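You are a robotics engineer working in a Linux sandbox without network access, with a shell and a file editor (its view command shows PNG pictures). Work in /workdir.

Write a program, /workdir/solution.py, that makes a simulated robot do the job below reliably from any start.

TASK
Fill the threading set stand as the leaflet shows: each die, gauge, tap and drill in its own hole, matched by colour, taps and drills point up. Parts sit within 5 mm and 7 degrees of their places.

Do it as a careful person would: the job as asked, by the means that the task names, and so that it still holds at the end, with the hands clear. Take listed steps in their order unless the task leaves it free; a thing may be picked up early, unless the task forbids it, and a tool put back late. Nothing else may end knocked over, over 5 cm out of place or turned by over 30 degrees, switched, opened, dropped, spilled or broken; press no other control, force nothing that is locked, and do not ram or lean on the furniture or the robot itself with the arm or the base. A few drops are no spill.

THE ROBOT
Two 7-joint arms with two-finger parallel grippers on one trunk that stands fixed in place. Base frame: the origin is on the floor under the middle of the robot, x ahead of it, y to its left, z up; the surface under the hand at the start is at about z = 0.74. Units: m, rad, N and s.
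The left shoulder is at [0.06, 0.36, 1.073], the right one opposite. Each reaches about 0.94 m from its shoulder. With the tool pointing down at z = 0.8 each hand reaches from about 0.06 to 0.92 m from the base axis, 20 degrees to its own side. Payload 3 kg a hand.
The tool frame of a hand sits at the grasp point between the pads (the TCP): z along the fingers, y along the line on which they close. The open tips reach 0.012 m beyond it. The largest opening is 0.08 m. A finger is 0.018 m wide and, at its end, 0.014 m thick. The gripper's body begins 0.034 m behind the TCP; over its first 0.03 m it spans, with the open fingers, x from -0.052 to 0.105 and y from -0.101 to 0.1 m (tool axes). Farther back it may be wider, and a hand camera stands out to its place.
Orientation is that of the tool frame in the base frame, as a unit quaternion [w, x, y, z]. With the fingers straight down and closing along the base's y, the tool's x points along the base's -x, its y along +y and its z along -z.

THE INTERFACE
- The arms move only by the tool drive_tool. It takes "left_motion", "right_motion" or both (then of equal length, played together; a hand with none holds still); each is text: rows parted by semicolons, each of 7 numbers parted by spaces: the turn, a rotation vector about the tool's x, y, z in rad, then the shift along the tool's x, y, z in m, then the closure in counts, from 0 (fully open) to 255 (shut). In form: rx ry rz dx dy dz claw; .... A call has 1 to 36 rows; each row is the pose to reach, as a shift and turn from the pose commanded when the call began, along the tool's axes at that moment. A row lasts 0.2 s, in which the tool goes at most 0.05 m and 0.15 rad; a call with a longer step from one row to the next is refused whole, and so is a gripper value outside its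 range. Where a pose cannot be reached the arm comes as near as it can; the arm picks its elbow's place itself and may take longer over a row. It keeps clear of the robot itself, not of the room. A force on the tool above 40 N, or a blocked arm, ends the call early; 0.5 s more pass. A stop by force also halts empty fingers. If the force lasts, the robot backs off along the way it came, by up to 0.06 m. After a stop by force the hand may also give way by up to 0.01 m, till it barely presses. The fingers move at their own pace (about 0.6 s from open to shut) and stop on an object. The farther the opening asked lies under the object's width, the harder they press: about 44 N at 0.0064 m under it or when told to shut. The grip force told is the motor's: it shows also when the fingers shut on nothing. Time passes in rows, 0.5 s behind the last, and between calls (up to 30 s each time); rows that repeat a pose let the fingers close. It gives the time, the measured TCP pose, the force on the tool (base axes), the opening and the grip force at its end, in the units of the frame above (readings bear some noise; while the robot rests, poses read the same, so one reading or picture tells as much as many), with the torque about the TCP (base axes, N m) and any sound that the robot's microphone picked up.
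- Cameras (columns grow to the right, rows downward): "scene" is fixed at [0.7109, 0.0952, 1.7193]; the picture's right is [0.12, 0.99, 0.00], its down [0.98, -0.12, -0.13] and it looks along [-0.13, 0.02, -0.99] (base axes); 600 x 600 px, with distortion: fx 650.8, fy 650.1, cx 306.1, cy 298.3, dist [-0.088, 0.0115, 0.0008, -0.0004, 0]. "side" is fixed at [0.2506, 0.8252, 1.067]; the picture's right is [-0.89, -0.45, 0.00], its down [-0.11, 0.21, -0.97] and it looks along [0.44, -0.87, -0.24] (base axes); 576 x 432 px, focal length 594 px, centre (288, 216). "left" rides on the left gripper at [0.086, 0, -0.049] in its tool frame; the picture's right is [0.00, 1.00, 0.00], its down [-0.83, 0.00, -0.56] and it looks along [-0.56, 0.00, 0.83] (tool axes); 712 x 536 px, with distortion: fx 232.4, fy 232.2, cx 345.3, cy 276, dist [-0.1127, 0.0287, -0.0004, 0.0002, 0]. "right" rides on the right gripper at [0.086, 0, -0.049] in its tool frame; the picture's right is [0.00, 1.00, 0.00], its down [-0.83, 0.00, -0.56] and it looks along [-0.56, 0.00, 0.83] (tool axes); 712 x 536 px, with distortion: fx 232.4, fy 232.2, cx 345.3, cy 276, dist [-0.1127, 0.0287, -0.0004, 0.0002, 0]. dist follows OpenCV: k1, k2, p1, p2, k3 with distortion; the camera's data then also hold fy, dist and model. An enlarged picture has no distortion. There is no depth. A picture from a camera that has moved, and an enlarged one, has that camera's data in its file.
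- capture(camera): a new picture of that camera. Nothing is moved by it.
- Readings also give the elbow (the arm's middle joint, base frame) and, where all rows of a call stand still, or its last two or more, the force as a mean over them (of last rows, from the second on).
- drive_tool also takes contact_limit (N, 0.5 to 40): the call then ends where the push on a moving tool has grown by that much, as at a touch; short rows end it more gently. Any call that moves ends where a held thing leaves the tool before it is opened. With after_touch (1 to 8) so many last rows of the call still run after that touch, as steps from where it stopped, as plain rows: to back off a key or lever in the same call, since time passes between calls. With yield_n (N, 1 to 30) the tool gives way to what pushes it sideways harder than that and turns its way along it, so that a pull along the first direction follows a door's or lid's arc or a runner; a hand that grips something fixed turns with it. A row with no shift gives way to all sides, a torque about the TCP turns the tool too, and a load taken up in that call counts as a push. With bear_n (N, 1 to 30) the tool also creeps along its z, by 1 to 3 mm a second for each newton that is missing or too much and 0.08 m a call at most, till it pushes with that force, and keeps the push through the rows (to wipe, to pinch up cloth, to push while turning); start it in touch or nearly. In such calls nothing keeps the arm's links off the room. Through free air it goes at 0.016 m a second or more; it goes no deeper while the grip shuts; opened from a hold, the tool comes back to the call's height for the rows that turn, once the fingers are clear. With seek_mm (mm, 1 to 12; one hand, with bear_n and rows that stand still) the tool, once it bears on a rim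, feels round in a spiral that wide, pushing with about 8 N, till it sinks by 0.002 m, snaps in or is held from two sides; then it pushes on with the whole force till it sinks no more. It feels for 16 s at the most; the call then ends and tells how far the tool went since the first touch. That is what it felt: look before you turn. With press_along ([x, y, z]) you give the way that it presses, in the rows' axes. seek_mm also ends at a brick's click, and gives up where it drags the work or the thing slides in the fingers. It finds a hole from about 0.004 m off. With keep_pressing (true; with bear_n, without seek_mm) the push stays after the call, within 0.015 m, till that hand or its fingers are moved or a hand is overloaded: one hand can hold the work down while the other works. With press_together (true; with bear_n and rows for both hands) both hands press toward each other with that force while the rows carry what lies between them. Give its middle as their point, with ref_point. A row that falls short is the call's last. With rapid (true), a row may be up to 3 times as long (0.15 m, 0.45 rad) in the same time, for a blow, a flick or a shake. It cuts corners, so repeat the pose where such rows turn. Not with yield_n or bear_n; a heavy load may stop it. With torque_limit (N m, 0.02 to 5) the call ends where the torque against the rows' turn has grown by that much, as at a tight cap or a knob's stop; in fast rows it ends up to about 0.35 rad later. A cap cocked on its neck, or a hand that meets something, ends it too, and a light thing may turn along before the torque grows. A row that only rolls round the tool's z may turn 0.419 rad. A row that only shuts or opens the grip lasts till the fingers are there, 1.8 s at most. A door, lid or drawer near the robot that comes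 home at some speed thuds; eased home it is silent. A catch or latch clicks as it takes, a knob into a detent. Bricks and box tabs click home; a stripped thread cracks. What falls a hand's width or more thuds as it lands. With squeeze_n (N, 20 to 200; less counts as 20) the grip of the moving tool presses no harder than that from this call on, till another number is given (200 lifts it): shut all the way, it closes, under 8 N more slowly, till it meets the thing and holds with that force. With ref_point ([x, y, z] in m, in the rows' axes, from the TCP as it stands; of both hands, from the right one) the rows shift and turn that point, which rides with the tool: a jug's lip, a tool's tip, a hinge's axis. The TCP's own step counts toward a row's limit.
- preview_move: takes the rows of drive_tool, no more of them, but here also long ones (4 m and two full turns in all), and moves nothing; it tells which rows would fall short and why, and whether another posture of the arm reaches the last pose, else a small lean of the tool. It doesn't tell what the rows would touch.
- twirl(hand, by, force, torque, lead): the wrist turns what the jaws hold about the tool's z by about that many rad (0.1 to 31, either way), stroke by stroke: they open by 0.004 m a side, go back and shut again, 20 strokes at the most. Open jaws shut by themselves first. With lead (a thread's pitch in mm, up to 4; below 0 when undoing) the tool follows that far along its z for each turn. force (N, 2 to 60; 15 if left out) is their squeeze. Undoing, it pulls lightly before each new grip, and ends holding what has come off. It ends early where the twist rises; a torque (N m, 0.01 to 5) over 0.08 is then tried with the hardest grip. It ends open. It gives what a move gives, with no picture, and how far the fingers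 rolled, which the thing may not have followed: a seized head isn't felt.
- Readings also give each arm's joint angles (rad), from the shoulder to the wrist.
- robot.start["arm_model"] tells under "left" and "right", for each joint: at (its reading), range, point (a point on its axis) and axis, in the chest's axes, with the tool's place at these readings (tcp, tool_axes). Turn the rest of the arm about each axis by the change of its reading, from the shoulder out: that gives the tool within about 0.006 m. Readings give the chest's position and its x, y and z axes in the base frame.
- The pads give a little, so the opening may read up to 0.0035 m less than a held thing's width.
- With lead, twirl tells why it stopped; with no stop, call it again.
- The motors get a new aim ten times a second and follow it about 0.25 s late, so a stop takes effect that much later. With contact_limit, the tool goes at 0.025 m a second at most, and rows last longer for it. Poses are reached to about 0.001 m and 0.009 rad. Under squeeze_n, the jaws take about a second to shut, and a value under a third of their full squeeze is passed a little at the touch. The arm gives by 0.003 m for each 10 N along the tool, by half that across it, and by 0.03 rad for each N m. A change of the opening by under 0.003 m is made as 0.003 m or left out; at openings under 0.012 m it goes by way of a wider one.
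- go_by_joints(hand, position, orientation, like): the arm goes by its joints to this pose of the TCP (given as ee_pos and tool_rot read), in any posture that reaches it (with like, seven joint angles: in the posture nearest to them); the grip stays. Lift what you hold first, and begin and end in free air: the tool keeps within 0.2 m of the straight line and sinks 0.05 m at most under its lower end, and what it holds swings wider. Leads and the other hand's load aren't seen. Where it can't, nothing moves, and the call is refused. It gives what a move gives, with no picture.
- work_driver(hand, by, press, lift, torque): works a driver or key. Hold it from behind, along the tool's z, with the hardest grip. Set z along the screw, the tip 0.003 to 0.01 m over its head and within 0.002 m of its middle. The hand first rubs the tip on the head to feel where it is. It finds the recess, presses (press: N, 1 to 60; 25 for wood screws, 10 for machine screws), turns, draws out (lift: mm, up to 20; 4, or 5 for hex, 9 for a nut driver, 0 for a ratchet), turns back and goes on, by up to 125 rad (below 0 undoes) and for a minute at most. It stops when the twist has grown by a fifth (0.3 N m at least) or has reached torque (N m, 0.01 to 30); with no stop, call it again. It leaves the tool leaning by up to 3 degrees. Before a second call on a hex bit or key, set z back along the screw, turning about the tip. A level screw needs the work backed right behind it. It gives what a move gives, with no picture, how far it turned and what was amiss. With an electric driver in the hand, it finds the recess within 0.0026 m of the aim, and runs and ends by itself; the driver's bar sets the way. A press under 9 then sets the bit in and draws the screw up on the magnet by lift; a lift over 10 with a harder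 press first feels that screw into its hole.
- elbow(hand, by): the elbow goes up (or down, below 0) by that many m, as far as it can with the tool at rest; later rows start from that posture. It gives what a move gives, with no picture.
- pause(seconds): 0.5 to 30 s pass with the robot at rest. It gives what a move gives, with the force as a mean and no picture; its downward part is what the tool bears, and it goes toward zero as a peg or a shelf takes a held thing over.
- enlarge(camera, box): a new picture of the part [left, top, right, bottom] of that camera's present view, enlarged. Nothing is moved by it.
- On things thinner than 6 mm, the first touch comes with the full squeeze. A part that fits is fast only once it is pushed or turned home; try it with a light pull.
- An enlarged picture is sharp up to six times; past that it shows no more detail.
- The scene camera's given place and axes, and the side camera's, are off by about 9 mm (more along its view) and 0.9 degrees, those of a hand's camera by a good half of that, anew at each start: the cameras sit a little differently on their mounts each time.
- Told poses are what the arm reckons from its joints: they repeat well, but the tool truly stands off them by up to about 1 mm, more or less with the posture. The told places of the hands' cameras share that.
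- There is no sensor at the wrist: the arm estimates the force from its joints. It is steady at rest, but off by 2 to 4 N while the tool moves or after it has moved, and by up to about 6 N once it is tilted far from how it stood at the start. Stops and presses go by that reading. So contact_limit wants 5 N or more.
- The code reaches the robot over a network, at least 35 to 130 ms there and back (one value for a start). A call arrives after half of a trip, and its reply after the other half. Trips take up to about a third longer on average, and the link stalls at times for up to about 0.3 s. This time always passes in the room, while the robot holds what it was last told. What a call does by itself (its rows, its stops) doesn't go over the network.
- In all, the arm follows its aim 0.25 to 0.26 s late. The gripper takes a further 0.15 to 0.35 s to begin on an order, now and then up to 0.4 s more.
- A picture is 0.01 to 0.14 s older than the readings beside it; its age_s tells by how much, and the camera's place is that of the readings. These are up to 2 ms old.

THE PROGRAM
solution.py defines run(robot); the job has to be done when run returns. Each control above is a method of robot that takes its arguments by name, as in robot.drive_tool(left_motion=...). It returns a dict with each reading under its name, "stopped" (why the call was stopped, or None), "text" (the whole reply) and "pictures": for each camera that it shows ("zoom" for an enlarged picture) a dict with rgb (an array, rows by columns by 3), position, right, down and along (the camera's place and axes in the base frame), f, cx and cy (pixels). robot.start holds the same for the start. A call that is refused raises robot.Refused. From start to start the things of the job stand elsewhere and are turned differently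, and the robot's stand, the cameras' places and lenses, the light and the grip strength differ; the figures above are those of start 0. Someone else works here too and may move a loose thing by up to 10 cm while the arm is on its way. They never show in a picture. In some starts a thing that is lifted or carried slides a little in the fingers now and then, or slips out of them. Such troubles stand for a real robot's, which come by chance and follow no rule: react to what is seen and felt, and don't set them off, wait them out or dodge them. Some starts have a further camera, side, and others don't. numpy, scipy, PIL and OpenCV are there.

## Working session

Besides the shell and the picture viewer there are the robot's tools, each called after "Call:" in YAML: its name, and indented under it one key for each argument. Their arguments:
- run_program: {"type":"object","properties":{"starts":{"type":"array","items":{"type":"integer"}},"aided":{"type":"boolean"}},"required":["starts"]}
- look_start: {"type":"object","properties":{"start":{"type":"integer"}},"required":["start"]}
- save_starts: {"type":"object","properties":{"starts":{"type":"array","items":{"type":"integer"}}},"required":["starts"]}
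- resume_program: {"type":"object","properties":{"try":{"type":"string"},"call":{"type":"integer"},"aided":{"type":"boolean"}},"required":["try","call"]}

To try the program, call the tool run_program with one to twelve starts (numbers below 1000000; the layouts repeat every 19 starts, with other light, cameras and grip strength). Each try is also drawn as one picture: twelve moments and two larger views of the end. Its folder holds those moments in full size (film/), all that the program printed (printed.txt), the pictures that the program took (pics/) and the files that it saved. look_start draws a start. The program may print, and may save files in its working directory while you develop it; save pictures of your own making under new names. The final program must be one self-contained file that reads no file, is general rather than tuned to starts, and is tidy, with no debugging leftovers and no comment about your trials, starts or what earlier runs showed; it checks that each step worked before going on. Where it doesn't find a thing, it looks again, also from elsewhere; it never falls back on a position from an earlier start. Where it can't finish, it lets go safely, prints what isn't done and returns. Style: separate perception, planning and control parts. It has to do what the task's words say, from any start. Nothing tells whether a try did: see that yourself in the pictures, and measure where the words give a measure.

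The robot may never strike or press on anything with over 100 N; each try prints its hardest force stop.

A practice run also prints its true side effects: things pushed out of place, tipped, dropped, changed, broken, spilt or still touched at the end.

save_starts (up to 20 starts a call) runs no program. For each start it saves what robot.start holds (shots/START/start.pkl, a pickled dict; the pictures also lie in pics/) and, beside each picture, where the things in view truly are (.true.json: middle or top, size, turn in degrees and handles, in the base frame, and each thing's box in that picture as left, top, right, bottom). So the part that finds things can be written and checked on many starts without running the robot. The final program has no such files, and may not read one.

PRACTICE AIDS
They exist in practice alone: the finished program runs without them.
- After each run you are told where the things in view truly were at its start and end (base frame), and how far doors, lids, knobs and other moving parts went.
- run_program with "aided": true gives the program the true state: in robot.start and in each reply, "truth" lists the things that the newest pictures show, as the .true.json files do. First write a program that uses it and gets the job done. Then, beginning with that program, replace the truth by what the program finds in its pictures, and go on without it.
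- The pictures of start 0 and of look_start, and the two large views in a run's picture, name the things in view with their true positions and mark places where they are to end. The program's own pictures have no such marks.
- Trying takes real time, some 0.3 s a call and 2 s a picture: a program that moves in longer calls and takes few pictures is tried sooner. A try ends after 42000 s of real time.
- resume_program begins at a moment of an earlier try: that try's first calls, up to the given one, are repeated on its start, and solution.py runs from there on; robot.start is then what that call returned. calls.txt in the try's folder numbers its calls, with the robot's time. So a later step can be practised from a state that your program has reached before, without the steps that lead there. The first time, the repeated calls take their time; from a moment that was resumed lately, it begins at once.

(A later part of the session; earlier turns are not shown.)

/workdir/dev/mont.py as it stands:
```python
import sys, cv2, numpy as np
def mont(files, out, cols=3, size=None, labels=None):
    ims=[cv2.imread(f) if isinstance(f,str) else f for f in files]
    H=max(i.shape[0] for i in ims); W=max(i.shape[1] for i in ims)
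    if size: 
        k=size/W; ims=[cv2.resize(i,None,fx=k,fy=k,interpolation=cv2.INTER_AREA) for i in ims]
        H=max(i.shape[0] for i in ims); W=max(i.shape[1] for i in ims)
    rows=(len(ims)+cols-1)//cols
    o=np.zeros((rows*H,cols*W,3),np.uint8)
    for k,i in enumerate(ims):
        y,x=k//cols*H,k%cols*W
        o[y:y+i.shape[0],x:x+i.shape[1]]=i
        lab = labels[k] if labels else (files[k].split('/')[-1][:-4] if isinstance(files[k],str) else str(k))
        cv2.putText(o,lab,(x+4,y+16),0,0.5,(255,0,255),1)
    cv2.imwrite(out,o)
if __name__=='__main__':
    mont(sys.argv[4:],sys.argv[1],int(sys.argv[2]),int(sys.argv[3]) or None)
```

```bash
cd /workdir && sed -n 1,300p src/6_task.py
```

```text
# ======================================================================================================
# Task: looking round
# ======================================================================================================

PARKED = {hand: tool_pose([0.35, 0.55 * side, 1.08]) for hand, side in SIDE.items()}
PARKED_JOINTS = [-0.58, -0.65, 0.0, 2.65, 0.0, 1.13, -0.58]  # with the elbow straight up


class Trouble(Exception):
    """A step did not work, so what is where has to be looked at again."""


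class NoWay(Trouble):
    """No grasp was found for a part as things stand."""


def around(points, margin):
    """The corners of a box round the points."""
    points = np.reshape(points, (-1, 3))
    return (points[:, None] + grid(*[[-margin, margin]] * 3)).reshape(-1, 3)


def stand_corners(stand):
    return stand(grid([-1, 1], [-1, 1], [0]) * np.r_[STAND_HALF, 0])


class Lookout:
    """Finds out what is where, with the scene camera and with both hands' cameras."""

    def __init__(self, robot, arms):
        self.arms, self.scene = arms, Camera(robot, "scene")
        self.bench, self.refuted = None, []

    def park(self, arm):
        """Bring an empty hand to its side, and its elbow, which strays as the arm works, back up."""
        parked = PARKED[arm.hand]
        if np.linalg.norm(arm.aim.p - parked.p) > 10 * MM:
            arm.rise_clear()
            if not arm.go(parked) or abs(arm.joints[2]) > 0.15:
                arm.swing_to(parked, PARKED_JOINTS)

    def take_turn(self, hand):
        """The arm that is to work, in a good posture, with the other one out of its way."""
        for arm in self.arms.values():
            if arm.hand != hand or abs(arm.joints[2]) > 0.8:
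                self.park(arm)
        return self.arms[hand]

    def visit(self, hand, poses):
        """Bring an empty hand to each of the poses, high over the table, and yield its whole view there."""
        arm = self.take_turn(hand)
        arm.rise_clear()
        arm.claw = claw_for(0.08)
        for pose in poses:
            arm.go(pose)
            yield arm.camera.whole()

    def stand_in(self, camera, whole, near=None):
        """The stand's pose and the enlarged view that shows it, or None."""
        if near is None:
            rough, _ = search_stand(whole, (0.65, 0), (0.3, 0.4), np.radians(np.arange(0, 360, 2)))
        else:
            rough, _ = search_stand(whole, near.p[:2], (0.05, 0.05), near.yaw + np.radians(np.arange(-5, 5.1, 1)))
        view = camera.close(whole, around(stand_corners(rough), 10 * MM))
        stand, rings = fit_stand([view], rough, shift=0.02)
        if rings < 9: log("stand_in", camera.name, rings)  # DEV
        return (stand, view) if rings >= 7 else None

    def rough_stand(self):
        """The stand from above or, failing that, from the hands."""
        for arm in self.arms.values():
            self.park(arm)
        found = self.stand_in(self.scene, self.scene.whole())
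        if found:
            return level(found[0])
        for hand in HANDS:
            for whole in self.visit(hand, viewpoints(hand, Pose(p=[0.65, 0, RING_Z]))):
                found = self.stand_in(self.arms[hand].camera, whole)
                if found:
                    self.park(self.arms[hand])
                    return level(found[0])
        raise Trouble("the stand was not found")

    def follow_stand(self, arm):
        """Find the stand again with the camera of a hand that holds a part."""
        for height in (0.0, 0.06, 0.06):
            arm.go(arm.aim.shifted(UP * height))
            found = self.stand_in(arm.camera, arm.camera.whole()) or self.stand_in(self.scene, self.scene.whole())
            if found:
                log("STAND MOVED", self.bench.stand.step_to(level(found[0])) * 1000)  # DEV
                self.bench.move_stand(level(found[0]))
                return
        raise Trouble("the stand is not where it was")

    def survey(self):
        """Calibrate the cameras on the stand, then map the table and find every part."""
        stand = self.rough_stand()
        overview = self.scene.whole()
        from_above = self.stand_in(self.scene, overview, stand)
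        points = grid(np.arange(-0.28, 0.4, 0.02), np.arange(-0.38, 0.39, 0.02), [0]) + stand.p
        points = points[find_leaflet(overview, stand).inverse()(points)[:, 0] < 20 * MM]
        shots = [(self.scene, view) for view in self.scene.tiles(overview, points, zoom=3.0)]
        sightings = {}
        for hand, arm in self.arms.items():
            sightings[hand], views = self.tour(hand, stand, points)
            shots += [(arm.camera, view) for view in views]
        stand = self.calibrate_hands(sightings, stand)
        if from_above:
            seen, view = from_above
            self.scene.cast = colour_cast(view, seen)
            self.scene.calibration = Calibration(Pose().step_to(view.told.inverse() @ stand @ seen.inverse() @ view.pose))
        overview = self.scene.anew(overview)
        bench = Bench(stand, find_leaflet(overview, stand))
        bench.clutter = map_clutter(overview, stand)
        self.find_parts(bench, [camera.anew(view) for camera, view in shots])
        self.bench = bench

    def tour(self, hand, stand, points):
        """Look at the stand and the points from several sides; gives sightings of the stand, and all views."""
        camera, sightings, views = self.arms[hand].camera, [], []
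        for whole in self.visit(hand, viewpoints(hand, stand)):
            found = self.stand_in(camera, whole, stand)
            if found:
                pose, view = found
                sightings.append((view, view.pose.inverse() @ pose))
                camera.cast = colour_cast(view, pose)
            views += camera.tiles(whole, points[np.linalg.norm(points - whole.pose.p, axis=1) < 0.48])
        return sightings, views

    def calibrate_hands(self, sightings, guess):
        """Correct both hands and their cameras so that their sightings agree; gives the stand's pose."""
        if min(len(seen) for seen in sightings.values()) < 2:
            raise Trouble("a hand's camera did not find the stand")
        stand, better, miss = calibrate(sightings, {hand: self.arms[hand].camera.calibration for hand in HANDS}, guess)
        for hand in HANDS: log("mount", hand, len(sightings[hand]), better[hand].mount * 1000, better[hand].joints * 1000, round(miss * 1000, 2), stand.p * 1000, round(stand.yaw, 4))  # DEV
        if miss > 3 * MM:
            raise Trouble("the stand did not stay in one place")
        for hand, arm in self.arms.items():
            arm.camera.calibration = better[hand]
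        return stand

    def find_parts(self, bench, views):
        """Search the views; look more closely where a part is doubtful, and all over while one is missing."""
        known = self.bench.parts if self.bench else {}
        expected = {part: [known[part]] if part in known else [] for part in PARTS}
        low, high = bench.stand.p[:2] - [0.45, 0.55], bench.stand.p[:2] + [0.4, 0.55]
        sure = {}
        for rows in ([], [-0.2, 0.12], [-0.33, -0.05, 0.2], None):
            bench.parts = Search(views, low, high, bench.stand, bench.leaflet, sure, self.refuted).find(expected)
            log("found", " ".join("%.2f%s" % (bench.parts[p].score, "*" * bench.seated(p)) if p in bench.parts else "-" for p in PARTS))  # DEV
            sure = {part: seen for part, seen in bench.parts.items() if seen.sure}
            doubtful = {part: seen for part, seen in bench.parts.items() if not seen.sure}
            missing = len(bench.parts) < len(PARTS) or any(seen.score < SURE and seen.floor != STAND_Z
                                                           for seen in doubtful.values())
            if rows is None or not (missing or doubtful and not rows):
                break
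            places = [seen.pose(UP * part.paint_height) for part, seen in doubtful.items()]
            places += list(bench.stand.p + grid(rows, [-0.28, 0, 0.28], [0]))
            expected.update({part: expected[part] + [seen] for part, seen in doubtful.items()})
            views = views + self.close_views(places)
        for p, seen in bench.parts.items():  # DEV
            if p not in known or np.linalg.norm(known[p].pose.p - seen.pose.p) > 5 * MM:  # DEV
                if known or not seen.upright: log("  at", p.name, seen.pose.p * 1000, seen.pose.axis, seen.floor)  # DEV
        bench.slots = [seen.pose.p for seen in bench.parts.values() if seen.floor == RACK_Z]
        bench.slots += self.bench.slots if self.bench else []
        bench.racks = map_racks(bench.slots)

    def close_views(self, places):
        views = []
        for hand in HANDS:
            camera, done = self.arms[hand].camera, []
            for place in places:
                if (place[1] > 0) == (hand == "left") and all(np.hypot(*(place - other)[:2]) > 0.06 for other in done):
                    done.append(place)
                    box = grid([-0.09, 0.09], [-0.09, 0.09], [0]) + [place[0], place[1], RACK_Z]
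                    views += [camera.close(whole, box) for whole in self.visit(hand, viewpoints_over(hand, place))]
        return views


# ======================================================================================================
# Task: moving the parts
# ======================================================================================================

TRIES_PER_PART = 8
SURVEYS_AT_THE_END = 3
GAPS = np.array([7, 3.5, 1.2]) * MM  # over a hole's mouth, after each look
ASIDES = np.array([(0, 0), (0, 0), (0.7, 0), (-0.7, 0), (0, 0.6), (0, -0.6), (1.5, 0), (-1.5, 0), (0, 0), (2.3, 0),
                   (-2.3, 0)]) * MM  # of each try at a hole, mostly towards and away from the camera


def close_up(arm, whole, part, pose, margin):
    return arm.camera.close(whole, around(part.spine(pose)[0][[0, -1]], part.head_radius + margin))


def hover_over(part, seen, tool):
    """The tool pose raised until the fingers are well over the part."""
    points, radii = part.spine(seen.pose)
    top = points[:, 2].max() + (0 if seen.upright else radii.max())
    return tool.shifted(UP * (max(top - tool.p[2], 0) + 40 * MM))


class Load:
    """A part in a hand. How it sits there is kept up to date from the hand's camera."""

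    def __init__(self, arm, part, seen):
        self.arm, self.part = arm, part
        whole, prior = arm.camera.whole(), between_pads(seen.pose, arm.measured)
        along, lean = (0.2 * MM, 0.004) if seen.pose.lean < 0.05 else (1.5 * MM, 0.02)
        view = close_up(arm, whole, part, prior, 8 * MM)
        gripped = refine([view], part, Sighting(prior, seen.floor), [1 * MM, 1 * MM, along, lean, lean], 4 * MM, 0.3 * MM)
        pose, self.score = gripped.pose if gripped.score >= ENOUGH else prior, gripped.score
        self.in_camera, self.in_tool = whole.pose.inverse() @ pose, arm.measured.inverse() @ pose
        dump("work", part, gripped.pose, seen.floor, [whole, view])  # DEV
        self.change = Pose().step_to(prior.inverse() @ gripped.pose) * 1000  # DEV

    @property
    def held(self):
        widths = 2 * np.array([self.part.foot_radius, self.part.head_radius])
        return max(0.6 * widths.min() - 2 * MM, 2 * MM) < self.arm.opening < 1.16 * widths.max() + MM

    def check(self, arrived=True):
        if not self.held:
            raise Trouble("it is no longer in the fingers")
        if not arrived:
            raise Trouble("the arm was stopped on its way")

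    def look(self):
        """Find the part in new pictures; gives its pose and the views. It is taken to sit as before unless
        they show otherwise, since one camera can hardly tell a shift along its line of sight."""
        arm, part = self.arm, self.part
        whole = arm.camera.whole()
        prior, paint = whole.pose @ self.in_camera, UP * part.paint_height
        views = [close_up(arm, whole, part, prior, 8 * MM)]
        if part.kind != "die":
            foot = around([prior.p - UP * 6 * MM, prior(UP * 12 * MM)], part.ring_radius + 2 * MM)
            views.append(arm.camera.close(whole, foot))
        pose, score = fit_held(views, part, prior, arm.measured, 0.3 * MM)
        slid, better = fit_held(views, part, prior, arm.measured, 3 * MM)
        self.note = "(%.2f %.2f %.1f)" % (score, better, np.linalg.norm(pose(paint) - prior(paint)) * 1000)  # DEV
        if max(score, better) < max(self.score - 0.07, ENOUGH):
            slid, better = max((slid, better), search_held(views, part, prior, arm.measured), key=lambda fit: fit[1])
            self.note += " WIDE %.2f" % better  # DEV
        if max(score, better) < 0.3:
            pose = prior
        elif better > score + 0.04 or np.linalg.norm(pose(paint) - prior(paint)) > 0.8 * MM:
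            pose, score = slid, better
            self.in_camera = whole.pose.inverse() @ pose
            self.note += " SLID"  # DEV
        dump("work", part, pose, 0.0, [whole] + views)  # DEV
        self.change = Pose().step_to(prior.inverse() @ pose) * 1000  # DEV
        self.in_tool, self.score = arm.measured.inverse() @ pose, score
        return pose, [whole] + views

    def felt_higher(self, by):
        """A touch has shown the foot to be so much higher than it looked: it lies elsewhere on the line of sight."""
        eye = self.arm.measured(CAMERA_IN_TOOL)
        drop = eye[2] - (self.arm.measured @ self.in_tool).p[2]
        self.in_camera = self.in_camera.shifted(-self.in_camera.p * by / drop)

    def outline(self):
        """Points on the part in the tool frame."""
        points, radii = self.part.spine(self.in_tool)
        sideways = np.r_[self.in_tool.R.T[:2], -self.in_tool.R.T[:2]]
        return (points[:, None] + radii[:, None, None] * sideways).reshape(-1, 3)


class Job:
    """Moves the parts one by one in the leaflet's order, checking each step."""

    def __init__(self, robot):
        self.arms = {hand: Arm(robot, hand) for hand in HANDS}
        self.lookout = Lookout(robot, self.arms)
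        self.tries = dict.fromkeys(PARTS, 0)
        self.failed_grasps = {part: [] for part in PARTS}
        self.rings = 0  # DEV

    @property
    def bench(self):
        return self.lookout.bench

    def survey(self):
        for attempts_left in (2, 1, 0):
            try:
                return self.lookout.survey()
            except Trouble:
                if not attempts_left:
                    raise

    def fill_stand(self):
        self.survey()
        for _ in range(SURVEYS_AT_THE_END):
            self.move_all()
            self.survey()
            if all(self.bench.seated(part) for part in PARTS):
                return

    def move_all(self):
        order, stuck = [], set()
```

```bash
cd /workdir && sed -n 300,520p src/6_task.py; cat dev/hook.py dev/devtools.py
```

```text
        order, stuck = [], set()
        while waiting := [part for part in PARTS if part in self.bench.parts and not self.bench.seated(part)
                          and part not in stuck and self.tries[part] < TRIES_PER_PART]:
            waiting = [part for part in waiting if part.kind == waiting[0].kind]
            order = [part for part in order if part in waiting]
            order = order if len(order) == len(waiting) else best_order(self.bench, waiting)
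            try:
                self.move(order[0])
                stuck.clear()
            except NoWay:
                log("NO WAY", order[0].name)  # DEV
                stuck.add(order[0])
            except Trouble as trouble:
                print(f"{order[0].name}: {trouble}")
                log("TROUBLE", order[0].name, trouble)  # DEV
                self.survey()

    def move(self, part):
        """Bring a part into its hole, or one leg nearer to it."""
        arm, leg = self.approach(part)
        origin = self.bench.parts[part]
        load = self.pick(arm, part, leg)
        del self.bench.parts[part]
        try:
            goal = self.bring(load, leg.goal, leg.put)
        except Trouble:
            if load.held:
                self.failed_grasps[part].append(leg)
                self.set_back(load, origin, leg.pick)
            raise
        self.let_go(load, goal)

    def choose(self, part):
        """The best leg that an arm can follow from where it is, and the way to hover over its grasp."""
        def cost(leg):
            return leg.cost + sum(3 for old in self.failed_grasps[part]
                                  if old.hand == leg.hand and np.linalg.norm(old.pick.R - leg.pick.R) < 0.4)

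        obstacles, seen = self.bench.obstacles(), self.bench.parts[part]
        for leg in sorted(plan(self.bench, part), key=cost)[:20]:
            arm = self.lookout.take_turn(leg.hand)
            way = route(leg.hand, arm.aim, hover_over(part, seen, leg.pick), 0.08, obstacles, lowest=TABLE_Z + 0.16)
            if arm.can_follow(*way, leg.pick, leg.pick.shifted(UP * 0.05), leg.put.shifted(UP * 0.05), leg.put):
                log("leg", part.name, leg.hand, round(leg.cost, 1), "tilt", round(np.degrees(np.arcsin(leg.pick.R[2, 0]))), "" if leg.goal.hole_of is part else "VIA %s" % (leg.goal.hole_of.name if leg.goal.hole_of else leg.goal.pose.axis))  # DEV
                return arm, leg, way
            log("cannot follow", leg.hand, round(leg.cost, 1))  # DEV
        raise NoWay

    def approach(self, part):
        """Hover over the part and look at it again, until it is where the grasp expects it."""
        for attempt in range(4):
            arm, leg, way = self.choose(part)
            self.tries[part] += attempt == 0
            arm.claw = claw_for(opening_for(part))
            if not arm.go(*way):
                self.failed_grasps[part].append(leg)
                raise Trouble("the arm did not get over it")
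            before = self.bench.parts[part]
            tilt = 0.001 if before.upright else 0.02
            view = close_up(arm, arm.camera.whole(), part, before.pose, 8 * MM)
            seen = refine([view], part, before, [2 * MM, 2 * MM, 0.1 * MM if before.upright else 2 * MM, tilt, tilt],
                          8 * MM, 0.2 * MM)
            change = before.pose.step_to(seen.pose)
            dump("look", part, seen.pose, seen.floor, [view])  # DEV
            log("hover", round(seen.score, 2), change * 1000)  # DEV
            if seen.score < ENOUGH:
                self.lookout.refuted.append((part, before.pose(UP * part.paint_height)))
                self.failed_grasps[part].append(leg)
                raise Trouble("it is not where it was seen")
            self.bench.parts[part] = seen
            if np.linalg.norm(change[:3]) < 3 * MM and np.linalg.norm(change[3:]) < 0.08:
                leg.pick = seen.pose @ before.pose.inverse() @ leg.pick
                return arm, leg
        raise Trouble("it did not stay in one place")

    def pick(self, arm, part, leg):
        seen = self.bench.parts[part]
        hover = hover_over(part, seen, leg.pick).shifted(-UP * 5 * MM)
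        arm.go(hover)
        depth = hover.p[2] - leg.pick.p[2]
        went = arm.feel(-UP * depth, limit=9)
        log("down", round((went - depth) * 1000, 1), arm.force) if went < depth - 0.1 * MM else None  # DEV
        if went > depth - 2.5 * MM:
            arm.set_opening(0)
            load = Load(arm, part, seen)
            log("grasp", arm.opening, round(load.score, 2), load.change)  # DEV
            if load.held:
                return load
            arm.set_opening(opening_for(part))
        arm.go(hover, stride=20 * MM)
        self.failed_grasps[part].append(leg)
        raise Trouble("the fingers did not get hold of it")

    def bring(self, load, goal, like):
        """Lift the part, carry it to the goal with the tool turned about like this, and lower it there."""
        arm = load.arm
        pose = arm.measured @ load.in_tool
        out = pose.axis if pose.lean < 0.15 else UP
        load.check(arm.go(arm.aim.shifted(out * (load.part.hole_depth + 8 * MM)), stride=12 * MM))
        for _ in range(5):
            if self.carry(load, self.by_now(goal), like) and self.lower(load, self.by_now(goal)):
                return self.by_now(goal)
        raise Trouble("it could not be brought to its place")

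    def by_now(self, goal):
        """The goal, as the stand was last seen."""
        return seat_in(self.bench.stand, goal.hole_of) if goal.hole_of else goal

    def carry(self, load, goal, like):
        """Bring the part to just over the goal; false if a look from high up shows that the way has to change."""
        arm, obstacles = load.arm, self.bench.obstacles()
        R, p, costs = put_costs(arm.hand, load.part, load.in_tool, goal, obstacles)
        best = np.argmin(np.minimum(costs, 50) + 2 * np.linalg.norm(R - like.R, axis=(1, 2)))
        tool, foot = Pose(R[best], p[best]), load.in_tool.p
        above = tool.shifted(UP * max(goal.pose.p[2] + goal.depth + 12 * MM - tool(foot)[2], 8 * MM))
        way = route(arm.hand, arm.aim, above, arm.opening, obstacles, load.outline(), above.p[2] + 12 * MM)
        load.check(arm.go(*way[:-1]))
        _, views = load.look()
        log("high", load.note, load.change)  # DEV
        if goal.hole_of and not self.stand_in(load, views):
            return False
        if np.linalg.norm(load.in_tool.p - foot) > 4 * MM:
            return False
        load.check(arm.go(above, stride=25 * MM))
        return True

    def stand_in(self, load, views):
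        """The stand's pose as these views show it. If it has been moved, it is found again and None is given."""
        stand, rings = fit_stand(views, self.bench.stand, shift=1 * MM, lean=0.004)
        self.rings = "%d %.1f" % (rings, (stand.p[2] - RING_Z) * 1000)  # DEV
        if rings >= 4 and np.linalg.norm(stand.p - self.bench.stand.p) < 3 * MM:
            if rings >= 7:
                self.bench.move_stand(level(stand))
            return stand
        log("RINGS", rings, self.bench.stand.step_to(stand) * 1000)  # DEV
        load.arm.go(load.arm.aim.shifted(UP * 20 * MM))
        self.lookout.follow_stand(load.arm)
        return None

    def steer(self, load, goal, gap, aside):
        """Look, and bring the foot upright to a gap over the goal's mouth; false if the stand has been moved."""
        pose, views = load.look()
        mouth = goal.pose.p + UP * goal.depth
        if goal.hole_of:
            stand = self.stand_in(load, views)
            if not stand:
                return False
            mouth = stand(goal.hole_of.hole) + UP * (STAND_Z - RING_Z)
        lean = np.cross(pose.axis, goal.pose.axis)
        log("  off", (mouth - pose.p) * 1000, "lean", lean[:2] * 1000, load.note, self.rings, load.change[[0, 2, 4]])  # DEV
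        lean *= np.linalg.norm(lean) > (0.012 if gap > 2 * MM else 0.025)
        miss = mouth + about_up(load.arm.aim.yaw) @ np.r_[aside, gap] - pose.p
        miss[:2] -= 0.4 * np.clip(miss[:2], -0.6 * MM, 0.6 * MM)  # part of a small miss is the last move's scatter
        load.check(load.arm.go(load.arm.aim.swung(lean, pose.p).shifted(miss)))
        return True

    def lower(self, load, goal):
        """Steer the foot down to the goal by sight and feel it home; false if the stand has been moved."""
        arm, part = load.arm, load.part
        if goal.depth < 2 * MM:
            pose, _ = load.look()
            load.check(arm.go(arm.aim.swung(np.cross(pose.axis, goal.pose.axis), pose.p)))
            arm.feel(-UP * 35 * MM, limit=6)
            return True
        for attempt, aside in enumerate(ASIDES):
            if not all(self.steer(load, goal, gap, aside) for gap in GAPS[attempt > 0:]):
                return False
            sunk = arm.feel(-UP * (GAPS[-1] + goal.depth + 8 * MM)) - GAPS[-1]
            log("sunk", part.name, round(sunk * 1000, 1), arm.force)  # DEV
            load.check()
            if part.kind == "die":
                enough = 1 * MM if attempt < 2 else -2 * MM  # the fingertips may meet the stand first
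            else:
                enough = goal.depth - 4 * MM if attempt < 3 else 8 * MM
            if sunk > enough:
                return True
            if part.kind != "die" and sunk < 4 * MM and abs(sunk) > 1.6 * MM:
                load.felt_higher(0.7 * sunk)
            load.check(arm.go(arm.aim.shifted(UP * (max(sunk, 0) + 6 * MM)), stride=12 * MM))
        raise Trouble("it did not go into the hole")

    def set_back(self, load, origin, like):
        """Return a part to where it was taken or, failing that, let it down onto what is under it."""
        try:
            self.bring(load, origin, like)
        except Trouble:
            if load.held:
                load.arm.feel(-UP * 0.2)
        load.arm.set_opening(opening_for(load.part) - 3 * MM)
        self.bench.parts[load.part] = origin

    def let_go(self, load, goal):
        """Open the fingers, rise, and see that the part has stayed where it was put."""
        arm, part = load.arm, load.part
        arm.set_opening(opening_for(part) - 3 * MM)
        arm.go(hover_over(part, goal, arm.aim), stride=20 * MM)
        view = close_up(arm, arm.camera.whole(), part, goal.pose, 10 * MM)
        if goal.hole_of:
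            seen = fit_in_hole([view], part, goal)
        else:
            seen = refine([view], part, goal, [2 * MM, 2 * MM, 0.1 * MM if goal.upright else 2 * MM, 0.02, 0.02], 8 * MM, 0.2 * MM)
        dump("placed", part, seen.pose, seen.floor, [view])  # DEV
        log("placed", round(seen.score, 2), goal.pose.step_to(seen.pose)[:5] * 1000)  # DEV
        self.bench.parts[part] = seen
        if seen.score < ENOUGH or seen.hole_of is not goal.hole_of:
            raise Trouble("it is not seen where it was put")


def run(robot):
    job = Job(robot)
    try:
        job.fill_stand()
    except Trouble as trouble:
        print(f"Given up: {trouble}")
    for arm in job.arms.values():
        job.lookout.park(arm)
    left = [part.name for part in PARTS if not (job.bench and job.bench.seated(part))]
    print("Not in their holes: " + ", ".join(left) if left else "All parts are in their holes.")
"""Records every call of a run (development only)."""
import pickle, time, numpy as np, cv2
class Rec:
    def __init__(s, robot):
        s._r = robot; s.start = robot.start; s.Refused = robot.Refused; s.log = open('log.pkl', 'wb'); s.n = 0; s.truth = robot.start.get('truth')
        s.txt = open('replies.txt', 'w'); s.ids = {}
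        pickle.dump(('start', {}, {k: v for k, v in robot.start.items() if k != 'pictures'}), s.log)
    def __getattr__(s, name):
        f = getattr(s._r, name)
        def call(**kw):
            try: r = f(**kw)
            except s.Refused as e:
                s.n += 1; pickle.dump((name, kw, {'refused': str(e)}), s.log); s.txt.write(f"{s.n} {name} REFUSED {e}\n"); raise
            s.n += 1
            if r.get('truth'): s.truth = r['truth']
            lean = dict(r); lean['pictures'] = {}
            for k, p in r.get('pictures', {}).items():
                s.ids[id(p)] = s.n
                lean['pictures'][k] = {**p, 'rgb': None, 'jpg': cv2.imencode('.jpg', p['rgb'], [cv2.IMWRITE_JPEG_QUALITY, 97, cv2.IMWRITE_JPEG_SAMPLING_FACTOR, cv2.IMWRITE_JPEG_SAMPLING_FACTOR_444])[1]}
            pickle.dump((name, kw, lean), s.log); s.log.flush()
            h = 'left' if 'left_motion' in kw else 'right'
            more = f"{r['time_s']} {r[h+'_ee_pos']} {r[h+'_wrist_force']} {r[h+'_opening']} {r['stopped'] or ''}" if name == 'drive_tool' else r.get('text', '')[:200]
            sound = [l for l in r.get('text', '').split('\n') if 'sound' in l or 'heard' in l]
            s.txt.write(f"{s.n} {name} { {k: (v if len(str(v)) < 40 else str(v).count(';') + 1) for k, v in kw.items()} } {more!r} {sound or ''}\n"); s.txt.flush()
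            return r
        return call
def load(path):
    out = []
    with open(path + '/log.pkl', 'rb') as f:
        while True:
            try: out.append(pickle.load(f))
            except (EOFError, pickle.UnpicklingError): return out
def picture(L, n):
    p = dict(next(iter(L[n][2]['pictures'].values()))); p['rgb'] = cv2.imdecode(p['jpg'], 1); return p
"""log() and dump() for development runs."""
import time, pickle, numpy as np, os
np.set_printoptions(precision=2, suppress=True, linewidth=200)
T0=time.time(); REC=[None]; F={}
def log(*a):
    if REC[0] is None: return print(*a)
    if 'log' not in F: F['log']=open('dev.txt','w')
    print('[%d %ds]'%(REC[0].n, time.time()-T0),*a,file=F['log'],flush=True)
def dump(tag,part,pose,floor,views,stand=None):
    if REC[0] is None: return
    if 'dump' not in F: F['dump']=open('dump.pkl','wb')
    ids=[REC[0].ids.get(id(v.picture)) for v in views]
    pickle.dump(dict(n=REC[0].n,tag=tag,part=part.name,pose=(pose.R,pose.p),floor=floor,ids=ids,cams=[(v.pose.R,v.pose.p,v.cast) for v in views],stand=stand and (stand.R,stand.p)),F['dump']); F['dump'].flush()
```

```bash
cd /workdir && cp -r src src_c6 && ls runs | tail -8 && cat dev/dv.py && grep -n "WIDE" runs/018_start*/dev.txt runs/015*/dev.txt | cut -c1-220
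```

```text
013_start1
014_start1
015_start1
016_start1
017_start5
018_start11
018_start18
018_start3
"""View dumps: dv.py RUN n1 n2 ..."""
import sys,pickle,hook
from sol import *
from mont import mont
np.set_printoptions(precision=2, suppress=True, linewidth=200)
BY={p.name:p for p in PARTS}
def dumps(run):
    out=[]
    with open(f'/workdir/runs/{run}/dump.pkl','rb') as f:
        while True:
            try: out.append(pickle.load(f))
            except EOFError: return out
def vws(L,d):
    out=[]
    for n,(R,p,cast) in zip(d['ids'],d['cams']):
        v=View(hook.picture(L,n),np.zeros((7,6)),Calibration(),cast); v.pose=Pose(R,p); out.append(v)
    return out
def draw(v,part,pose,floor=0,img=None,stand=None):
    img=v.rgb[:,:,::-1].copy() if img is None else img
    f,o=in_sight(v,part,pose,floor); px,n,_=across(v,pose,o)
    for p,k in zip(px,o[3]): cv2.circle(img,tuple(np.int32(np.clip(p,-999,9999)*16)),12,(255,0,255) if k==MARK else (255,255,0),-1,cv2.LINE_AA,4)
    if stand:
        a=np.radians(np.arange(0,360,10)); c=np.c_[np.cos(a),np.sin(a),0*a]
        for q in PARTS:
            for p in v.project(stand(q.hole+q.ring_radius*c)): cv2.circle(img,tuple(np.int32(np.clip(p,-999,9999)*16)),10,(0,0,0),-1,cv2.LINE_AA,4)
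    return img
if __name__=='__main__':
    run=sys.argv[1]; L=hook.load('/workdir/runs/'+run); ims=[]; labs=[]
    for d in dumps(run):
        if d['n'] in map(int,sys.argv[2:]):
            V=vws(L,d)
            for v in V[-2:] if d['tag']=='work' else V:
                ims.append(draw(v,BY[d['part']],Pose(*d['pose']),d['floor'],stand=d['stand'] and Pose(*d['stand']))); labs.append(f"{d['n']} {d['tag']}")
    mont(ims,'/workdir/v/a.png',3 if len(ims)>4 else 2,640 if len(ims)>4 else None,labs)
runs/018_start11/dev.txt:54:[250 262s] high (0.68 0.66 0.3) WIDE 0.83 SLID [  21.06   -0.14    0.01   -2.05 -266.95    3.92]
runs/018_start11/dev.txt:60:[272 284s]   off [10.24 -3.57 -7.88] lean [ -50.54 -138.52] (0.73 0.62 0.6) WIDE 0.77 SLID 11 -0.8 [  12.23   -0.62 -157.05]
runs/018_start11/dev.txt:132:[533 594s] high (0.70 0.70 0.7) WIDE 0.72 [ 0.74 -0.3  -0.36 -3.61 -7.75 -0.  ]
runs/018_start11/dev.txt:178:[807 876s] high (0.83 0.83 0.3) WIDE 0.83 [ 0.35 -0.08 -0.17 -0.97 -3.32 -0.  ]
runs/018_start18/dev.txt:137:[617 669s] high (0.79 0.80 0.2) WIDE 0.82 [ 0.2   0.   -0.1  -4.67 -4.43  0.  ]
runs/018_start18/dev.txt:159:[685 755s] high (0.71 0.72 0.9) WIDE 0.77 SLID [  16.76    0.79   -7.42    9.79 -182.34    2.03]
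runs/018_start18/dev.txt:191:[857 908s] high (0.75 0.76 0.8) WIDE 0.76 [ 0.48  0.76 -0.35  5.58 -4.92  0.  ]
runs/018_start3/dev.txt:140:[581 647s] high (0.83 0.84 0.1) WIDE 0.87 SLID [  12.11   -0.33   -9.67   -1.35 -121.15   -0.16]
runs/015_start1/dev.txt:170:[776 776s] high (0.67 0.69 0.3) WIDE 0.70 [ 0.29  0.13 -0.21  0.55 -2.91 -0.  ]
runs/015_start1/dev.txt:180:[812 815s]   off [  0.06   1.02 -12.45] lean [3.68 1.45] (0.82 0.81 0.3) WIDE 0.81 12 -0.2 [ 0.28 -0.21 -4.77]
```

```bash
cd /workdir && cat dev/replay.py && ls dev && cat dev/t11.py
```

```text
"""Rebuild the views of a recorded survey."""
import hook,re
from sol import *
np.set_printoptions(precision=2, suppress=True, linewidth=200)
def twists_at(L,n,hand):
    if hand not in HANDS: return np.zeros((7,6))
    r=next(L[k][2] for k in range(n,-1,-1) if hand+'_joint angles' in L[k][2])
    return joint_twists(L[0][2]['arm_model'][hand],Pose(np.transpose(r['chest axes']),r['chest position']),r[hand+'_joint angles'])
def view(L,n,cal=None,cast=(0,0,0)):
    return View(hook.picture(L,n),twists_at(L,n,L[n][1]['camera']),cal or Calibration(),cast)
def survey_ends(run):
    return sorted({int(m[1]) for m in (re.match(r'\[(\d+) .*mount right',l) for l in open(f'/workdir/runs/{run}/dev.txt')) if m})
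def survey(L,end):
    caps=[n for n in range(end,max(end-110,0),-1) if L[n][0]=='capture'][:9][::-1]
    sc=caps[0]; assert L[sc][1]['camera']=='scene',caps
    whole=view(L,sc); rough,_=search_stand(whole,(.65,0),(.3,.4),np.radians(np.arange(0,360,2)))
    sv=view(L,sc+1); ss,_=fit_stand([sv],rough,shift=.02); St=level(ss)
    S={h:[] for h in HANDS}; cast={'scene':colour_cast(sv,ss)}
    for n in caps[1:]:
        h=L[n][1]['camera']; w=view(L,n); v=view(L,n+1)
        rough,_=search_stand(w,St.p[:2],(.05,.05),St.yaw+np.radians(np.arange(-5,5.1,1)))
        p,rings=fit_stand([v],rough,shift=.02)
        if rings>=7: S[h].append((v,v.pose.inverse()@p)); cast[h]=colour_cast(v,p)
    St,cal,miss=calibrate(S,{h:Calibration() for h in HANDS},St)
    cal['scene']=Calibration(Pose().step_to(sv.told.inverse()@St@ss.inverse()@sv.pose))
    V=[view(L,n,cal[L[n][1]['camera']],cast[L[n][1]['camera']]) for n in range(sc,end+1) if L[n][0]=='enlarge' and L[n-1][0]!='capture']
    return St,V,cal,miss,find_leaflet(view(L,sc,cal['scene'],cast['scene']),St)
__pycache__
build.sh
cal0.pkl
cal11.pkl
cal18.pkl
cal27.pkl
cal29.pkl
cal3.pkl
cal36.pkl
cal4.pkl
devtools.py
dv.py
e1.py
e2.py
e3.py
e4.py
e5.py
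e6.py
ed.py
held_013_start1.pkl
hook.py
kin.pkl
m1.py
m2.py
m3.py
mont.py
o1.txt
o2.txt
replay.py
showlog.py
sl.sh
sol.py
sol_old.py
t0.py
t1.py
t10.py
t11.py
t12.py
t13.py
t14.py
t15.py
t16.py
t17.py
t18.py
t19.py
t2.py
t20.py
t21.py
t22.py
t23.py
t24.py
t25.py
t26.py
t27.py
t28.py
t29.py
t3.py
t30.py
t31.py
t32.py
t33.py
t34.py
t35.py
t36.py
t37.py
t4.py
t5.py
t6.py
t7.py
t8.py
t9.py
truth.py
xb.py
from t5 import *
LEAF={0:.84,3:.937,4:.825,11:.947,18:.953,10:.943,8:.828,17:.889}
def bench_of(s):
    St=tstand(s); o=truth.layout(s)
    far=max(max(t['centre'][0] for k,t in o.items() if k!='stand')+0.05, St(grid([-.12,.12],[-.09,.09],[0]))[:,0].max()+0.02)
    b=Bench(St,Pose(None,[LEAF.get(s,far),0,TABLE_Z]))
    for p in PARTS:
        P,fl=tpose(s,p); b.parts[p]=Sighting(P,fl)
    if s==3: b.parts[PARTS[7]]=Sighting(lying_pose(np.array([0,1.,0]),np.array([.777,.426,.75]),.039),0)
    b.racks=map_racks([x.pose.p for x in b.parts.values() if x.floor>0.75])
    return b
def desc(l): 
    t=np.degrees(np.arcsin(l.pick.R[2,0])); return '%s%.0f/%.1f'%(l.hand[0],t,l.cost)
if __name__=='__main__':
  for s in map(int,sys.argv[1:]):
    b=bench_of(s); t=time.time(); out=[]
    for kind in KINDS:
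        for p in best_order(b,[p for p in PARTS if p.kind==kind]):
            txt=p.colour[0]+':'
            for k in range(3):
                L_=plan(b,p)
                if not L_: txt+='NONE'; break
                txt+=desc(L_[0]); b.parts[p]=L_[0].goal
                if L_[0].goal.hole_of is p: break
                txt+='>'+(L_[0].goal.hole_of.name if L_[0].goal.hole_of else 'table' if L_[0].goal.upright else 'lying')+'>'
            out.append(txt); b.parts[p]=seat_in(b.stand,p)
        out.append('|')
    print(s,round(time.time()-t),' '.join(out),flush=True)
```

```bash
cd /workdir/dev && sed -n 45,75p ../runs/018_start11/dev.txt | cut -c1-200; python dv.py 018_start11 240 245 250 255
```

```text
[218 226s] high (0.98 0.98 0.4) [  0.93  -0.05  -0.13  -1.09 -13.03  -8.91]
[222 231s]   off [ -0.13   1.03 -11.71] lean [12.85  4.37] (0.98 0.98 0.5) 12 0.0 [  1.22  -0.19 -16.8 ]
[226 235s]   off [-0.36  0.01 -7.33] lean [2.77 5.17] (0.98 0.98 0.5) 11 0.1 [  1.19  -0.06 -16.15]
[230 239s]   off [-0.34  0.27 -3.6 ] lean [3.82 4.55] (0.98 0.98 0.5) 11 -0.0 [  1.17  -0.22 -16.55]
[232 243s] sunk yellow gauge 19.4 [ 1.7 -0.3  1.6]
[236 247s] placed 0.98 [ 0.05 -0.7   0.01 -1.71 -0.79]
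[237 247s] leg green gauge left 5.1 tilt 40 
[240 250s] hover 0.69 [  0.07  -0.36  -0.07  -1.22  -0.83 -29.81]
[245 254s] grasp 0.02 0.77 [-0.    0.31  0.23  3.29 -5.5  10.9 ]
[250 262s] high (0.68 0.66 0.3) WIDE 0.83 SLID [  21.06   -0.14    0.01   -2.05 -266.95    3.92]
[254 266s] high (0.85 0.79 0.3) [ 0.03  0.05 -0.29  1.77 -0.93 -9.31]
[258 270s]   off [  0.67   0.08 -12.04] lean [-3.67 -0.3 ] (0.83 0.56 0.4) 11 -0.8 [ 0.05 -0.37 -0.26]
[262 273s]   off [-0.71  0.81 -7.33] lean [6.4 7.2] (0.83 0.90 0.5) SLID 11 -0.8 [-0.69 -0.48  9.9 ]
[266 277s]   off [ 0.92 -0.54 -3.36] lean [  1.29 -11.6 ] (0.84 0.83 0.6) 11 -0.8 [  1.47  -0.06 -19.6 ]
[268 280s] sunk green gauge 3.5 [3.1 0.2 1.2]
[272 284s]   off [10.24 -3.57 -7.88] lean [ -50.54 -138.52] (0.73 0.62 0.6) WIDE 0.77 SLID 11 -0.8 [  12.23   -0.62 -157.05]
[276 288s]   off [ 1.44 -0.61  4.88] lean [ -3.46 -25.76] (0.82 0.55 1.1) SLID 8 -0.9 [  0.88  -8.7  -27.48]
[278 291s] sunk green gauge 14.3 [ 1.6 -0.3  1.6]
[282 295s]   off [ 0.46 -0.35 -5.99] lean [-1.93 -2.91] (0.54 0.54 0.1) 7 -0.5 [0.   0.11 0.37]
[286 299s]   off [-0.59  0.71 -2.56] lean [-1.74 -1.68] (0.54 0.54 0.2) 7 -0.8 [0.01 0.13 1.16]
[288 303s] sunk green gauge 15.5 [ 1.9 -0.5  1.6]
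[292 307s]   off [-0.44  0.54 -6.98] lean [0.56 2.78] (0.53 0.54 0.2) 7 -0.6 [0.01 0.15 1.21]
[296 311s]   off [ 0.52 -0.44 -3.61] lean [0.07 3.  ] (0.53 0.54 0.2) 7 -0.9 [0.   0.17 1.43]
[298 314s] sunk green gauge 14.4 [ 1.6 -0.1  0.5]
[302 318s] placed 0.52 [ -1.45  -0.86   0.1  -41.19  49.08]
[307 323s] leg blue gauge right 1.3 tilt -10 
[310 327s] hover 0.78 [  -0.16   -0.57   -0.14    1.37   -0.5  -148.79]
[311 327s] leg blue gauge right 1.4 tilt 0 
[314 330s] hover 0.97 [  0.16   0.23  -0.16   0.77   0.78 -13.66]
[319 335s] grasp 0.014 0.94 [ 0.42  0.36 -0.17  1.5  -0.6  -0.57]
[324 345s] high (0.93 0.93 0.1) [  0.14   0.06  -0.07  -1.24  -2.67 -20.65]
```

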